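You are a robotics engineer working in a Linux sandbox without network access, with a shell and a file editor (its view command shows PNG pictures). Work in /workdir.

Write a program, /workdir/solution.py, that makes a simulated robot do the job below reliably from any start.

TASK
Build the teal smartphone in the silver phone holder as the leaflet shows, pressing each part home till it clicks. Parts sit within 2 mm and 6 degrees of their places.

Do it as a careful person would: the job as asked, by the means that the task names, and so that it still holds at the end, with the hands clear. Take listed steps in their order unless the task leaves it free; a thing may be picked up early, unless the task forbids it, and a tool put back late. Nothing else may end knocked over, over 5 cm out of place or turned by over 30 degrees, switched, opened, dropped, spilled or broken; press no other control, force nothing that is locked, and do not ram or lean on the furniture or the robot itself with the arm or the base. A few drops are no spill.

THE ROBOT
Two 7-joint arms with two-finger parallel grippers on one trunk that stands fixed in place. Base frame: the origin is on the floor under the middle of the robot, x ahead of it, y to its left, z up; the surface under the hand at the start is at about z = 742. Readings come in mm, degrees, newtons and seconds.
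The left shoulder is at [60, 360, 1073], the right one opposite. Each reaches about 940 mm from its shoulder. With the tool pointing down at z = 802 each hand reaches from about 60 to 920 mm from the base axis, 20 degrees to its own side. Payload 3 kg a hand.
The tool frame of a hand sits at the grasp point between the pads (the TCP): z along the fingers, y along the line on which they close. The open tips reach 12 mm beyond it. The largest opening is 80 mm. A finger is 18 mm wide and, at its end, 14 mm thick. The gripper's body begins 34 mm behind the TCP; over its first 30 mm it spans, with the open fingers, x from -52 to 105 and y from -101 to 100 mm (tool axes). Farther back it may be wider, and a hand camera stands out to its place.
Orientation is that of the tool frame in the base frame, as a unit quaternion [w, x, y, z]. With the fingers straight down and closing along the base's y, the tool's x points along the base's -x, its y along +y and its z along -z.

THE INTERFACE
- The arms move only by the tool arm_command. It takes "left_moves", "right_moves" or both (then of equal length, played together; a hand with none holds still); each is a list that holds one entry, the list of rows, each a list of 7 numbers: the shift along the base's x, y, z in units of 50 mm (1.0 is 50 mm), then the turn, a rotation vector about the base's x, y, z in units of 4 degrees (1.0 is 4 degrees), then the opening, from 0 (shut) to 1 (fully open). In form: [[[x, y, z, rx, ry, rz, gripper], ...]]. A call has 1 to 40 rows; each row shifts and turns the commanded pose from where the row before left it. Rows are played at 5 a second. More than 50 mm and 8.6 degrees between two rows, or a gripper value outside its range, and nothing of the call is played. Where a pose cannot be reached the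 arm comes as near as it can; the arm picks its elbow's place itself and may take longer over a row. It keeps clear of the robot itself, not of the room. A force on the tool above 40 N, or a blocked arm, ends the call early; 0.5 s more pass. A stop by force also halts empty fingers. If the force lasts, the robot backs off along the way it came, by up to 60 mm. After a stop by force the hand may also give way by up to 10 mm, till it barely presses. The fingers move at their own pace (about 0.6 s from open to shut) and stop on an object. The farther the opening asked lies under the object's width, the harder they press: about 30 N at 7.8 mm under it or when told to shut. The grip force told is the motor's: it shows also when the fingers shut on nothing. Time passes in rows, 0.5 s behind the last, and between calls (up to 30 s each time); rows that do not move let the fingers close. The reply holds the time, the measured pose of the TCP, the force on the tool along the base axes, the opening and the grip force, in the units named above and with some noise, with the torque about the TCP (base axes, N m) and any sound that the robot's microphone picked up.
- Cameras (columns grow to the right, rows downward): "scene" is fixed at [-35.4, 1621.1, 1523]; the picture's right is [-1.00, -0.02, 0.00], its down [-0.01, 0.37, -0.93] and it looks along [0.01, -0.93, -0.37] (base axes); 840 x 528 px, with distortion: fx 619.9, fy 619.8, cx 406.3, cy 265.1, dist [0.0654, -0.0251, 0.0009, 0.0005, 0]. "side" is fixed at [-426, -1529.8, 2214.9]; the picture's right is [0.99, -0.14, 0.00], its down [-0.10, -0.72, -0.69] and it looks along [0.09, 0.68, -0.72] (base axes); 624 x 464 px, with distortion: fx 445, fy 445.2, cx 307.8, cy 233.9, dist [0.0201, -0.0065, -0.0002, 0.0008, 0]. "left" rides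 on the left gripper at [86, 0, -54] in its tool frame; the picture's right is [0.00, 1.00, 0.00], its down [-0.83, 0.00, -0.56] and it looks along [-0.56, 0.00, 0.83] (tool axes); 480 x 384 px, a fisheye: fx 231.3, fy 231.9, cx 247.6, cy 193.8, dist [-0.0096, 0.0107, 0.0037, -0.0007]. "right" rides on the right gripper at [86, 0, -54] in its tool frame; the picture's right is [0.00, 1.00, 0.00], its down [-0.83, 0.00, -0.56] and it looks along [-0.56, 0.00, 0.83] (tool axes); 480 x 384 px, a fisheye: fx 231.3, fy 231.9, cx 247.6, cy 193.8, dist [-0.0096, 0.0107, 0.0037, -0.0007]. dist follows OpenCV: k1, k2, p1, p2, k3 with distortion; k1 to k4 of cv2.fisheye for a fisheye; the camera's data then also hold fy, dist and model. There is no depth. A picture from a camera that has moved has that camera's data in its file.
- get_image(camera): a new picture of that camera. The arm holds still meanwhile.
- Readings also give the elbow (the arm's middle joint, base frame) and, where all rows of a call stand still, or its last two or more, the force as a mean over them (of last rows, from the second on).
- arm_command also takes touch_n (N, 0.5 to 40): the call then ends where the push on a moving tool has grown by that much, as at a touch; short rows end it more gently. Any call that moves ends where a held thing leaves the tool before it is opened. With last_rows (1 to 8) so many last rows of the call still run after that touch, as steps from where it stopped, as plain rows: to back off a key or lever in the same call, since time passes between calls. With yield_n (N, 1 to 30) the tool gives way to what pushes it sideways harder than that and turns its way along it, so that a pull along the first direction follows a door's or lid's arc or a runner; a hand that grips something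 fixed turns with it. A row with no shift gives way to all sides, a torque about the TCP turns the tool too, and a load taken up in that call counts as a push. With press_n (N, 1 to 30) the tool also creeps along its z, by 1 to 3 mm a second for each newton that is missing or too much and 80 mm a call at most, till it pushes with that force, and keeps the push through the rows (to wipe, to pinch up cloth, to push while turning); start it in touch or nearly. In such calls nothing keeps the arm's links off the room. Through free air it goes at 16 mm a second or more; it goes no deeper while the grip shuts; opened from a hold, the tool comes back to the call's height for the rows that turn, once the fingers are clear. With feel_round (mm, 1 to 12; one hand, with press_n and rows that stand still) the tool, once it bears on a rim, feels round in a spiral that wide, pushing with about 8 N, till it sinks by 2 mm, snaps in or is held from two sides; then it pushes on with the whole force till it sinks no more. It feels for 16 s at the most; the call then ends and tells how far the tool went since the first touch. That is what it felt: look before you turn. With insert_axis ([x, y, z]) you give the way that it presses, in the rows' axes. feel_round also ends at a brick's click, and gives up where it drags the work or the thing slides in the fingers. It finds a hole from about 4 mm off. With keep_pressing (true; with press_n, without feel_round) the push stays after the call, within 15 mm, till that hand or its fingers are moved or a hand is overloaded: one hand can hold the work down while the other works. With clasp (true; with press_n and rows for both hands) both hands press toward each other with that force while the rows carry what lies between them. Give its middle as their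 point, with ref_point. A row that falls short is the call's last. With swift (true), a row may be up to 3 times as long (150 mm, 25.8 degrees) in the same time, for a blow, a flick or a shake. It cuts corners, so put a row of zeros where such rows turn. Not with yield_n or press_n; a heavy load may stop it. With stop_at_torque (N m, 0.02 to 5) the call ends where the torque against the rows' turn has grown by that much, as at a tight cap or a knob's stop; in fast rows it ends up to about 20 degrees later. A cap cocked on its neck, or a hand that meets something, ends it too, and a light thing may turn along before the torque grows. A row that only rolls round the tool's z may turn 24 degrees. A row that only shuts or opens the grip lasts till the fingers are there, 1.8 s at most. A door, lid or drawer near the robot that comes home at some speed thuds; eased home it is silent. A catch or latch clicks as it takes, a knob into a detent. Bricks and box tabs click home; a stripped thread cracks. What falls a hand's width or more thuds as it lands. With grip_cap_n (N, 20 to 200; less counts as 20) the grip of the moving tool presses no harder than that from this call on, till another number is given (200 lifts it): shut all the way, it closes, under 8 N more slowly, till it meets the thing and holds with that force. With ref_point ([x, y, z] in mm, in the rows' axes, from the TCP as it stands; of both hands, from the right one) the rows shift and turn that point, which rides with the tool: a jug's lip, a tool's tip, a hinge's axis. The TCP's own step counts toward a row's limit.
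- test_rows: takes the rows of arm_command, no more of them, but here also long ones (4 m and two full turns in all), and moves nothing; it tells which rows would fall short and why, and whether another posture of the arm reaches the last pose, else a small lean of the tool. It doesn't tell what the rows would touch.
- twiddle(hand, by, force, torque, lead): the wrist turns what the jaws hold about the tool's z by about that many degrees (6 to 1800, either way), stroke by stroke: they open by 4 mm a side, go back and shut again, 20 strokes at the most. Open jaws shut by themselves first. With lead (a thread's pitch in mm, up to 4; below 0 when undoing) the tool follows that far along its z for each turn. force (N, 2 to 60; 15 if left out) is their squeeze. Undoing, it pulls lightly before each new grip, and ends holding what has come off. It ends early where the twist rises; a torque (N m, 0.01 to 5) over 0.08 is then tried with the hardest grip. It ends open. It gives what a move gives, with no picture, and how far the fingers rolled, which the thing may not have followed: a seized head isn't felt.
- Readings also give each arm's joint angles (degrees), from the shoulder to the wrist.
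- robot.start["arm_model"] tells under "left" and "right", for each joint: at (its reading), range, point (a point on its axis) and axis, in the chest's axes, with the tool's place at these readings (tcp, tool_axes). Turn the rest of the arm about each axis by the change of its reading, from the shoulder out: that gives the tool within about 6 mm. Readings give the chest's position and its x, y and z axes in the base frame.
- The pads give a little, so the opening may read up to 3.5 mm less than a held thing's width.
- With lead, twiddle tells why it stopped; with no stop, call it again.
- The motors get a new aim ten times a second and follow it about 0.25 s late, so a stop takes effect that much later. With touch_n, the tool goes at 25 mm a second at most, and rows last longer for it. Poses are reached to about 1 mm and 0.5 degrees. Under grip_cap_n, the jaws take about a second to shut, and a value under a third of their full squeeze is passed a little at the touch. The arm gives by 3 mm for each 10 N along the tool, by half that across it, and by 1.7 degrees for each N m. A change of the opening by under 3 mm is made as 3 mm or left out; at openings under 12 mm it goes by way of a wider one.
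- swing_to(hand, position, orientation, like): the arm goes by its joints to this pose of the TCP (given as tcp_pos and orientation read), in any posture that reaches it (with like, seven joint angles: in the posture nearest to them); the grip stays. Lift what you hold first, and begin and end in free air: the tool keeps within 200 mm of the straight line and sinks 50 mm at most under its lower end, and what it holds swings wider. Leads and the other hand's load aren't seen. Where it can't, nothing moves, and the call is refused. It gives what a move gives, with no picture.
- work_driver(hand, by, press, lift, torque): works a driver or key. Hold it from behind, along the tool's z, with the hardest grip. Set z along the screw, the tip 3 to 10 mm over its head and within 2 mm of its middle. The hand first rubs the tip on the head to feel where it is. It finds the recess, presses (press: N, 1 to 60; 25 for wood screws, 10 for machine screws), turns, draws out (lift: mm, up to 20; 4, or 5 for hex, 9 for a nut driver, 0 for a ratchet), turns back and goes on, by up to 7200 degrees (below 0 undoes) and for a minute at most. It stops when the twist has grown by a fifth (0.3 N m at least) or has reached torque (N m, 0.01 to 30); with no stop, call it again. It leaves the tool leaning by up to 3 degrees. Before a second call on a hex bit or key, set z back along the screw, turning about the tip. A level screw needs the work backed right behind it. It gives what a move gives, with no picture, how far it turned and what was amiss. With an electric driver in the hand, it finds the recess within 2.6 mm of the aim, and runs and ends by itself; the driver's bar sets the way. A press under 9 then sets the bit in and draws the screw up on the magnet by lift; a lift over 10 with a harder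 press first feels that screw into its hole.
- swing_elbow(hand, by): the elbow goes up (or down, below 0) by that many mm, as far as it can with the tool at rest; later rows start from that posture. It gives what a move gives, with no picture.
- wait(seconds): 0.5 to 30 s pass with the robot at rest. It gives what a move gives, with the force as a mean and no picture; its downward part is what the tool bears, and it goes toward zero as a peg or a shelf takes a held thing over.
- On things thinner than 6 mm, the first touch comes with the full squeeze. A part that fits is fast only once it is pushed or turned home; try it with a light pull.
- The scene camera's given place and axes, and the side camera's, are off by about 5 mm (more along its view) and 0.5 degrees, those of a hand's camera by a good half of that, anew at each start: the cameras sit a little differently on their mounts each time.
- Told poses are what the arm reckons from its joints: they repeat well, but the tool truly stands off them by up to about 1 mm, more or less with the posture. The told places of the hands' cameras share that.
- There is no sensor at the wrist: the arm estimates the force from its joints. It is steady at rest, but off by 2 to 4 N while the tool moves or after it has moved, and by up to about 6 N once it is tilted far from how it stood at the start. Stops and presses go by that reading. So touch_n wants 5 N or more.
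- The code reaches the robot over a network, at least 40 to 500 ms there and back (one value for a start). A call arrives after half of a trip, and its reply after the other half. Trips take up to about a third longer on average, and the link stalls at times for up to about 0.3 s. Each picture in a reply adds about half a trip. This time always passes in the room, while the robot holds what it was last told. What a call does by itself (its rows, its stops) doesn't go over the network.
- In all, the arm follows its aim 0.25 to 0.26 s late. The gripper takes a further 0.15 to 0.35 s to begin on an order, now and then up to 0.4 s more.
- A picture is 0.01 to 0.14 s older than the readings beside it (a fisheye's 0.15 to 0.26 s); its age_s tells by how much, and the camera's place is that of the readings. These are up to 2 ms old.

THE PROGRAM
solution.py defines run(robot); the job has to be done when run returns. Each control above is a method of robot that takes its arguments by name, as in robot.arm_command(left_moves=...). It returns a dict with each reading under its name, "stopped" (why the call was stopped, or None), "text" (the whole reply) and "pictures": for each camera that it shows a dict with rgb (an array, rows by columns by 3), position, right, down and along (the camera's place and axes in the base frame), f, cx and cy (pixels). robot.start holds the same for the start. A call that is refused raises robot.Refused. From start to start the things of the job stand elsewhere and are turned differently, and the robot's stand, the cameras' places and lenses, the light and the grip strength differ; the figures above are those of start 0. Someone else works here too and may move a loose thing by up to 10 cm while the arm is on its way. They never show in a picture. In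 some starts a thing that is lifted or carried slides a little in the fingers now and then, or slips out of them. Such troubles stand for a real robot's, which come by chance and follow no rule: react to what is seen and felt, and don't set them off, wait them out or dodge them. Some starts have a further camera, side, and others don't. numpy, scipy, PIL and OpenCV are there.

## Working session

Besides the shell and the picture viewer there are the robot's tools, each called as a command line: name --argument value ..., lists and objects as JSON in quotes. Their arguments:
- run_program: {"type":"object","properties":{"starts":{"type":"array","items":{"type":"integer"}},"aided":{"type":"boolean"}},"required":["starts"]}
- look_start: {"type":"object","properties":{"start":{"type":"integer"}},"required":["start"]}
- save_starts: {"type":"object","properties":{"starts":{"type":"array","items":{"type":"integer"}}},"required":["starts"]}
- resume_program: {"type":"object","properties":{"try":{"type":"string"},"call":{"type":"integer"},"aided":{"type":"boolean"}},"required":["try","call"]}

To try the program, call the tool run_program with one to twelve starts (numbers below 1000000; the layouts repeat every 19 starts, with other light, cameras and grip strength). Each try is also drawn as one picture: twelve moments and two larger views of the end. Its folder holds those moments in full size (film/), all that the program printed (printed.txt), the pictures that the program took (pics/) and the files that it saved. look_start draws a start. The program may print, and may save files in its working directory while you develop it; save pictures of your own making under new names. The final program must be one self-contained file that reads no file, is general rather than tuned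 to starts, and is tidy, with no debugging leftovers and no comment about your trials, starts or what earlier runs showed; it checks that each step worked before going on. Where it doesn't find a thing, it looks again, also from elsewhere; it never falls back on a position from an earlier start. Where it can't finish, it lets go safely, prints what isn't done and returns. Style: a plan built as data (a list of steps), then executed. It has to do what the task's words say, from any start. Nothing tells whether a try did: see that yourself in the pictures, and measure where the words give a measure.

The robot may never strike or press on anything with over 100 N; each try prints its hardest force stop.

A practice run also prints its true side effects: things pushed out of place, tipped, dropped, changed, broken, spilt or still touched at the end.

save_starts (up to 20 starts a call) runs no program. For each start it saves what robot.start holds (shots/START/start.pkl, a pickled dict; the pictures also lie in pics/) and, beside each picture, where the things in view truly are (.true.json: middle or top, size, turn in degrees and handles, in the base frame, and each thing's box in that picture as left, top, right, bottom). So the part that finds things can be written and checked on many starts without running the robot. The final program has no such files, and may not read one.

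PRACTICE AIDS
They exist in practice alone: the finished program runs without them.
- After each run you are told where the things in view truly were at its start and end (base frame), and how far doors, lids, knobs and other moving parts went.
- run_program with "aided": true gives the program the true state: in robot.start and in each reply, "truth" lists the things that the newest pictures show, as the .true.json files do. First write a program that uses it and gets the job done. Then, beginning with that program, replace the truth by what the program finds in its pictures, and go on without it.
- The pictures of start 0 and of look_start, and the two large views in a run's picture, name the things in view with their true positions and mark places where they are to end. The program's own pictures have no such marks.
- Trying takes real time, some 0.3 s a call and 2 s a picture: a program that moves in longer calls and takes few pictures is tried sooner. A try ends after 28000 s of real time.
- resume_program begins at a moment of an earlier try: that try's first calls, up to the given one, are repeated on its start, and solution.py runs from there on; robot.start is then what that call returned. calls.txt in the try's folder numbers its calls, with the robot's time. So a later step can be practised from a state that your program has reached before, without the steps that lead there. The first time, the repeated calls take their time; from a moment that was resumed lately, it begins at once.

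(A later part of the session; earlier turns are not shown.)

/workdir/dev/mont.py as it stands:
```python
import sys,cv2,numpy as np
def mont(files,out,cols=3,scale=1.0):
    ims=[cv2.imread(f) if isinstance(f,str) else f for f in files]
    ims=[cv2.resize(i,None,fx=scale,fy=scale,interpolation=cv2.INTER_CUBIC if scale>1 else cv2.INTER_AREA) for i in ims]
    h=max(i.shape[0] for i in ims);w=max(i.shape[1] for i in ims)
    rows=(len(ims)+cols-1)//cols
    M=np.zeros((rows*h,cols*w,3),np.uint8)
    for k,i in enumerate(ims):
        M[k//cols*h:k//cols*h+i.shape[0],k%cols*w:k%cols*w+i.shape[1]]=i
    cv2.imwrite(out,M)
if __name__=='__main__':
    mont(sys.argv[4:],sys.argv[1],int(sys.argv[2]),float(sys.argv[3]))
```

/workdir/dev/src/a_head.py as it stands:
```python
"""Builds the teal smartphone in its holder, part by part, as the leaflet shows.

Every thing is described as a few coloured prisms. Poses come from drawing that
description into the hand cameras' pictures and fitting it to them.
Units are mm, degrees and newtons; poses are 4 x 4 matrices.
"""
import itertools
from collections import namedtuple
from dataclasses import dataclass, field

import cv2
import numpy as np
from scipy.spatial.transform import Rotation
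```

```bash
cd /workdir; cat dev/src/d_fit.py; cat dev/models0.py; cat dev/lib0.py
```

```text
# ---------------------------------------------------------------- pictures

class View:
    """A hand camera's picture with the camera's pose and the pixels that show the room."""

    def __init__(self, picture, camera, blur=0.8):
        self.rgb = picture["rgb"].astype(np.float32)
        self.focal = np.array([picture["f"], picture["fy"]])
        self.centre = np.array([picture["cx"], picture["cy"]])
        self.bend = np.r_[np.asarray(picture["dist"])[::-1], 1.0]
        self.camera, self.blur = camera, blur
        rows, columns = np.indices(self.rgb.shape[:2])
        self.clear = np.hypot(*((np.dstack([columns, rows]) - self.centre) / self.focal).T).T < LENS_FIELD

    def project(self, points):
        local = (points - self.camera[:3, 3]) @ self.camera[:3, :3]
        off_axis = np.maximum(np.hypot(local[..., 0], local[..., 1]), 1e-9)
        angle = np.arctan2(off_axis, local[..., 2])
        scale = angle * np.polyval(self.bend, np.minimum(angle, 1.5) ** 2) / off_axis
        return local[..., :2] * scale[..., None] * self.focal + self.centre

    def rays(self, pixels):
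        flat = (np.asarray(pixels, float) - self.centre) / self.focal
        bent = np.maximum(np.hypot(flat[..., 0], flat[..., 1]), 1e-9)
        angle = bent
        for _ in range(3):
            angle = bent / np.polyval(self.bend, angle ** 2)
        local = np.concatenate([flat * (np.sin(angle) / bent)[..., None], np.cos(angle)[..., None]], axis=-1)
        return local @ self.camera[:3, :3].T

    def on_plane(self, pixels, frame, z):
        """Where the pixels' rays meet the plane at height z of a frame."""
        rays, eye = self.rays(pixels), self.camera[:3, 3]
        reach = (z - (eye - frame[:3, 3]) @ frame[:3, 2]) / np.minimum(rays @ frame[:3, 2], -1e-3)
        return eye + rays * reach[..., None]

    def outline(self, points, margin=0):
        """Mask of the points' convex hull in the picture."""
        mask = np.zeros(self.clear.shape, np.uint8)
        hull = cv2.convexHull(np.round(self.project(points)).astype(np.int32))
        cv2.fillPoly(mask, [hull], 1)
        if margin:
            cv2.polylines(mask, [hull], True, 1, 2 * margin)
        return mask > 0

    def coverage(self, shape, frame, margin):
        """The window round a shape and, for each label, its share of each pixel there."""
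        pixels = self.project(apply(frame, shape.points))
        low = np.maximum(np.floor(pixels.min(axis=0)).astype(int) - margin, 0)
        high = np.minimum(np.ceil(pixels.max(axis=0)).astype(int) + margin, self.clear.shape[::-1])
        width, height = high - low
        if min(width, height) < 2 * margin:
            return None
        fine = 3 if width * height > 10000 else 5
        canvas = shape.paint((height * fine, width * fine),
                             lambda points: (self.project(apply(frame, points)) - low + 0.5) * fine - 0.5,
                             apply(inverse(frame), self.camera[:3, 3]))
        labels = np.flatnonzero(cv2.calcHist([canvas], [0], None, [256], [0, 256]))
        shares = [cv2.resize(cv2.compare(canvas, int(label), cv2.CMP_EQ), (width, height), interpolation=cv2.INTER_AREA)
                  for label in labels]
        return np.s_[low[1]:high[1], low[0]:high[0]], labels, np.dstack(shares).astype(np.float32) / 255


def smoothed(stack, sigma):
    return cv2.GaussianBlur(stack, (2 * int(2.5 * sigma + 0.5) + 1,) * 2, sigma).reshape(stack.shape) if sigma else stack


Match = namedtuple("Match", "normal pull score residual colours pixels")


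def compare(view, shape, frame, soften=0.0, hidden=None):
    """How a shape at a pose agrees with a picture, and which twist would improve that.

    The faces' colours are solved for, near their usual ones, and slow changes of
    shading are taken out, so that the light matters little.
    """
    reach = int(4 + 2 * soften)
    drawn = view.coverage(shape, frame, reach + 2)
    if drawn is None:
        return None
    window, labels, shares = drawn
    usable = view.clear[window] if hidden is None else view.clear[window] & ~hidden[window]
    is_edge = (np.abs(np.diff(shares, axis=1, append=shares[:, -1:])).max(axis=2) > 0.2) \
        | (np.abs(np.diff(shares, axis=0, append=shares[-1:])).max(axis=2) > 0.2)
    near = cv2.distanceTransform((~is_edge).astype(np.uint8), cv2.DIST_L2, 3)
    used = usable & (near < reach)
    if used.sum() < 40:
        return None
    body = 1 - shares[..., :1] if labels[0] == 0 else np.ones_like(shares[..., :1])
    shadow = smoothed(body, 3.0) * (1 - body)
    basis = smoothed(np.dstack([shares, shadow]), float(np.hypot(view.blur, soften)))
    weight, box = used.astype(np.float32)[..., None], (2 * reach + 1,) * 2
    spread = cv2.blur(weight, box)[used][:, None]

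    def detail(stack):
        return stack[used] - cv2.blur(stack * weight, box).reshape(stack.shape)[used] / spread

    picture, pattern = detail(smoothed(view.rgb[window], soften)), detail(basis)
    usual = np.r_[shape.colours()[labels], [np.multiply(COLOURS["ground"], -0.4)]].astype(np.float32)
    expected = pattern @ usual
    usual *= max(float((expected * picture).sum() / (expected ** 2).sum()), 0.2)
    trust, ridge = np.ones((len(picture), 1), np.float32), COLOUR_STIFFNESS * np.eye(len(usual))
    for _ in range(2):
        weighted = pattern * trust
        gram = np.linalg.inv(weighted.T @ pattern + ridge)
        colours = (gram @ (weighted.T @ picture + COLOUR_STIFFNESS * usual)).astype(np.float32)
        error = picture - pattern @ colours
        misfit = (error ** 2).mean(axis=1, keepdims=True)
        trust = 1 / (1 + misfit / (9 * np.median(misfit) + 4))

    model = basis @ colours
    slopes = detail(np.dstack([np.gradient(model, axis=1), np.gradient(model, axis=0)]))
    rows, columns = np.nonzero(used)
    points = view.on_plane(np.c_[columns + window[1].start, rows + window[0].start], frame, 0.7 * shape.height)
    here = view.project(points)
    shifts = np.stack([view.project(points + 0.1 * axis) - here for axis in np.eye(3)], axis=2) * 10
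    turns = np.cross((points - frame[:3, 3])[:, None], shifts) * np.radians(1)
    flow = np.concatenate([shifts, turns], axis=2).astype(np.float32)
    change = -(slopes[:, :3, None] * flow[:, None, 0] + slopes[:, 3:, None] * flow[:, None, 1])
    flat = change.reshape(len(change), -1)
    absorbed = ((pattern * trust).T @ flat).reshape(-1, 3, 6)
    trusted = (change * trust[..., None]).reshape(-1, 6)
    noise = NOISE_FACTOR * (float((trust * misfit).mean()) + 1) * (1 + soften) ** 2
    normal = trusted.T @ change.reshape(-1, 6) - np.einsum("kci,kl,lcj->ij", absorbed, gram, absorbed, optimize=True)
    score = 1 - float((error ** 2).sum() / (picture ** 2).sum())
    return Match(normal / noise, trusted.T @ error.ravel() / noise, score, float(misfit.mean()),
                 dict(zip(labels, colours)), int(used.sum()))


Fit = namedtuple("Fit", "pose score normal")


def fit(views, shape, guess, slack, softens=(2.0, 1.0, 0.0), hidden=None):
    """Refines a pose in all views at once; slack is how far each of its six freedoms may be off."""
    frame, prior = guess, np.diag(1 / np.square(slack))
    for soften in softens:
        for _ in range(8):
            matches = [compare(view, shape, frame, soften, hidden and hidden(view)) for view in views]
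            matches = [match for match in matches if match]
            if not matches:
                return Fit(guess, 0.0, np.zeros((6, 6)))
            normal = sum(match.normal for match in matches)
            step = np.linalg.solve(normal + prior, sum(m.pull for m in matches) + prior @ twist_between(frame, guess))
            size = np.linalg.norm(step[:3]) + np.radians(np.linalg.norm(step[3:])) * shape.radius
            frame = nudged(frame, step * min(1.0, (1.5 + soften) / max(size, 1e-9)))
            if size < 0.05 + 0.15 * soften:
                break
    return Fit(frame, float(np.mean([match.score for match in matches])), normal)

LENS_FIELD=1.0; SIDE_SHADE=0.55; COLOUR_STIFFNESS=0.3; NOISE_FACTOR=20
COLOURS=dict(ground=(140,135,110),silver=(130,135,140),black=(30,30,32),pad=(38,40,42),yellow=(190,160,20),screw=(170,175,180),
 frame=(95,100,108),rim=(105,112,120),glass=(20,20,22),foil=(52,54,56),copper=(150,90,50),gold=(190,165,40),green=(35,85,48),blue=(35,55,110),steel=(120,125,130),
 teal=(20,115,120),hole=(40,40,35),white=(175,180,178),cell=(38,38,40),lens=(30,45,90),brass=(135,105,30),cobalt=(35,70,140),red=(150,35,25),amber=(130,85,20),finger=(130,135,135),rubber=(30,30,28))
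def holder(W=92,L=180,r=6,H=8,pw=44,pl=110,ph=10.5,bx=30.6,by=70.6,bt=5,bh=17,bl=20,be=13,t0=76.5,t1=87.5,tw=10.5,sx=41,sy=84,sd=6.5,sh=9.5):
    P=[solid('silver',rect(W,L,radius=r),0,H),solid('pad',rect(pw,pl),H,ph),mark('yellow',[[-tw,t0],[tw,t0],[0,t1]],H)]
    for a in(-1,1):
        for b in(-1,1):
            o=np.array([[be,by],[bx,by],[bx,by-bl],[bx+bt,by-bl],[bx+bt,by+bt],[be,by+bt]])*[a,b]
            P+=[solid('black',o[::a*b],H,bh),solid('screw',disc(sd,a*sx,b*sy),H,sh)]
    return P
def frame(W=60,L=140,r=8,g=1.5,f=3.5,H=6,ww=56.4,wl=136.4,t=1.4,y1=-42.3,y2=14,y3=58,rh=5,rt=1,ex=8.3,fw=44,fl=46,fy=-14,cw=30,cl=12,cy=27.3,gx=16,gy=62.5,gw=10,gl=6,gh=4.5):
    return [solid('glass',rect(W,L,radius=r),0,g),solid('frame',rect(W,L,radius=r),g,f),solid('rim',rect(ww,wl,radius=r-2),f,H,rect(ww-2*t,wl-2*t,radius=r-3))]+\
     [solid('rim',rect(ww-2*t,rt,0,y),f,rh) for y in(y1,y2,y3)]+[solid('rim',rect(rt,wl/2-t-y3,a*ex,(wl/2-t+y3)/2),f,rh) for a in(-1,1)]+\
     [mark('foil',rect(fw,fl,0,fy,2.5),f),mark('copper',rect(cw,cl,0,cy,1.5),f)]+[solid('gold',rect(gw,gl,a*gx,gy,.5),f,gh) for a in(-1,1)]
def sock(c,w,l,x,y,z,cl,t,h): return solid(c,rect(w+2*cl+2*t,l+2*cl+2*t,x,y),z,z+h,rect(w+2*cl,l+2*cl,x,y))
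def mainb(W=52.6,L=41,r=2.5,p=1.2,H=6,cl=.35,t=.8,h=1.4,x1=-16,x2=0,x3=16,y1=11,x4=-15.5,x5=16,y2=-10,sw=9,sl=13,sx=0,sy=-9.5,kw=7,kl=6,ky=-11):
    return [solid('green',rect(W,L,radius=r),0,p),sock('black',13,13,x1,y1,p,cl,t,h),sock('black',11,11,x2,y1,p,cl,t,h),sock('black',11,14,x3,y1,p,cl,t,h),sock('steel',16,14,x4,y2,p,cl,t,h),sock('steel',13,14,x5,y2,p,cl,t,h),solid('silver',rect(sw,sl,sx,sy),p,H),mark('pad',rect(kw,kl,sx,ky),H)]
def chg(W=52.6,L=23,r=4,p=1.2,H=6,cl=.35,t=.8,h=1.4,x1=-14.3,x2=9.7,x3=20.3,y1=0,y2=0,y3=0,sw=7,sl=12,sx=0,sy=-4.5):
    return [solid('blue',rect(W,L,radius=r),0,p),sock('black',17,15,x1,y1,p,cl,t,h),sock('black',8,14,x2,y2,p,cl,t,h),sock('black',7,13,x3,y3,p,cl,t,h),solid('silver',rect(sw,sl,sx,sy),p,H)]
def battery(W=52,L=54,r=2,H=6,s=10,qy=-20,q=8):
    return [solid('cell',rect(W,L,radius=r),0,H),mark('yellow',rect(W,s,0,L/2-s/2,1),H),mark('steel',rect(q,q,0,qy),H),mark('steel',rect(33,4.5,0,8.5),H),mark('brass',rect(29,4,0,-10.3),H)]
def cover(W=60,L=140,r=8,H=10.6,x=16,y=47,do=14.6,di=12.6,h=1.4,dh=9,fy=16.5,fo=17.4,fi=15.6):
    return [solid('teal',rect(W,L,radius=r),0,H),solid('teal',disc(fo,0,fy),H,H+h,disc(fi,0,fy))]+[p for a in(-1,0,1) for p in (solid('steel',disc(do,a*x,y),H,H+h,disc(di,a*x,y)),mark('hole',disc(dh,a*x,y),H))]
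def dots(dx,dy,z): return [mark('black',disc(1.1,a*dx,b*dy),z) for a in(-1,1) for b in(-1,0,1)]
def proc(W=16,L=14,H=4,dx=5,dy=4): return [solid('copper',rect(W,L,radius=.8),0,H)]+dots(dx,dy,H)
def radio(W=13,L=14,H=4,dx=3.5,dy=4): return [solid('steel',rect(W,L,radius=.8),0,H)]+dots(dx,dy,H)
def ear(W=15,L=7,H=6,a=11,b=3.2): return [solid('white',rect(W,L,radius=.8),0,H),mark('black',rect(a,b,radius=1.2),H)]
def mcam(W=13,H=7,a=9.8,b=6.6,c=3.4): return [solid('cell',rect(W,W,radius=.8),0,H),mark('steel',disc(a),H),mark('glass',disc(b),H),mark('lens',disc(c),H)]
def wide(W=11,H=6,a=9,c=3.2): return [solid('brass',rect(W,W,radius=.8),0,H),mark('black',disc(a),H),mark('lens',disc(c),H)]
def zoom(W=11,L=14,H=7,a=9,c=3): return [solid('cobalt',rect(W,L,radius=.8),0,H),mark('black',disc(a),H),mark('lens',disc(c),H)]
def spk(W=17,L=15,H=6,a=13.4,b=11.4,t=1.6): return [solid('cell',rect(W,L,radius=.8),0,H),mark('silver',rect(a,b,radius=2.5),H,rect(a-2*t,b-2*t,radius=1.5))]
def vib(W=8,L=14,H=5,a=5,b=8): return [solid('steel',rect(W,L,radius=.8),0,H),mark('amber',rect(a,b,radius=.8),H)]
def port(W=7,L=13,H=6,a=4.5,b=1.4,d=3.6): return [solid('red',rect(W,L,radius=.8),0,H)]+[mark('gold',rect(a,b,0,k*d),H) for k in(-1,0,1)]
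def cap(W=12,H=4,a=11.4,b=7.4,c=3.6): return [solid('black',disc(W),0,H),mark('steel',disc(a),H),mark('glass',disc(b),H),mark('lens',disc(c),H)]
def fp(W=15,H=4,a=12,b=10.6): return [solid('white',disc(W),0,H),mark('brass',disc(a),H,disc(b))]
import pickle,time,sys
for f in('src/a_head.py','src/b_geom.py','models0.py','src/d_fit.py'): exec(compile(open('/workdir/dev/'+f).read(),f,'exec'))
from mont import mont
def told(c):
    U,_,V=np.linalg.svd(np.array([c['right'],c['down'],c['along']]).T); return rigid(U@V,c['position'])
NOM=rigid(np.array([[0,1,0],[-.826,0,-.5637],[-.5637,0,.826]]).T,[86,0,-54])
def boxpts(x,y,z): return np.array(list(itertools.product(x,y,z)),float)
def mk(c,X=np.eye(4)):
    v=View(c,told(c)@X); tool=told(c)@inverse(NOM); w=c['w']/2
    for s in(-1,1):
        v.clear&=~v.outline(apply(tool,boxpts((-10,10),(s*w,s*(w+14)),(-7,13))),5)
        v.clear&=~v.outline(apply(tool,np.r_[boxpts((-10,10),(s*(w+7),s*(w+15)),(-6,)),boxpts((-11,11),(s*(w+8),s*(w+27)),(-22,-40))]),6)
    v.clear[300:]=False
    return v
def overlay(v,shape,T,z=4,margin=12):
    px=v.project(apply(T,shape.points)); lo=np.maximum(px.min(0).astype(int)-margin,0); hi=np.minimum(px.max(0).astype(int)+margin,(480,384))
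    im=v.rgb[lo[1]:hi[1],lo[0]:hi[0]].copy(); im[~v.clear[lo[1]:hi[1],lo[0]:hi[0]]]*=.6
    im=cv2.resize(im,None,fx=z,fy=z,interpolation=cv2.INTER_CUBIC); im=(np.clip(im/255,0,1)**.7*290).clip(0,255).astype(np.uint8)[:,:,::-1].copy()
    cv=shape.paint(im.shape[:2],lambda p:(v.project(apply(T,p))-lo+.5)*z-.5,apply(inverse(T),v.camera[:3,3]))
    e=(cv!=np.roll(cv,1,0))|(cv!=np.roll(cv,1,1)); im[e]=im[e]*.4+np.array([0,0,255])*.6
    return im
def show(T): return np.r_[T[:3,3],yaw_of(T),tilt_of(T)].round(2)
np.set_printoptions(suppress=True,linewidth=170)
```

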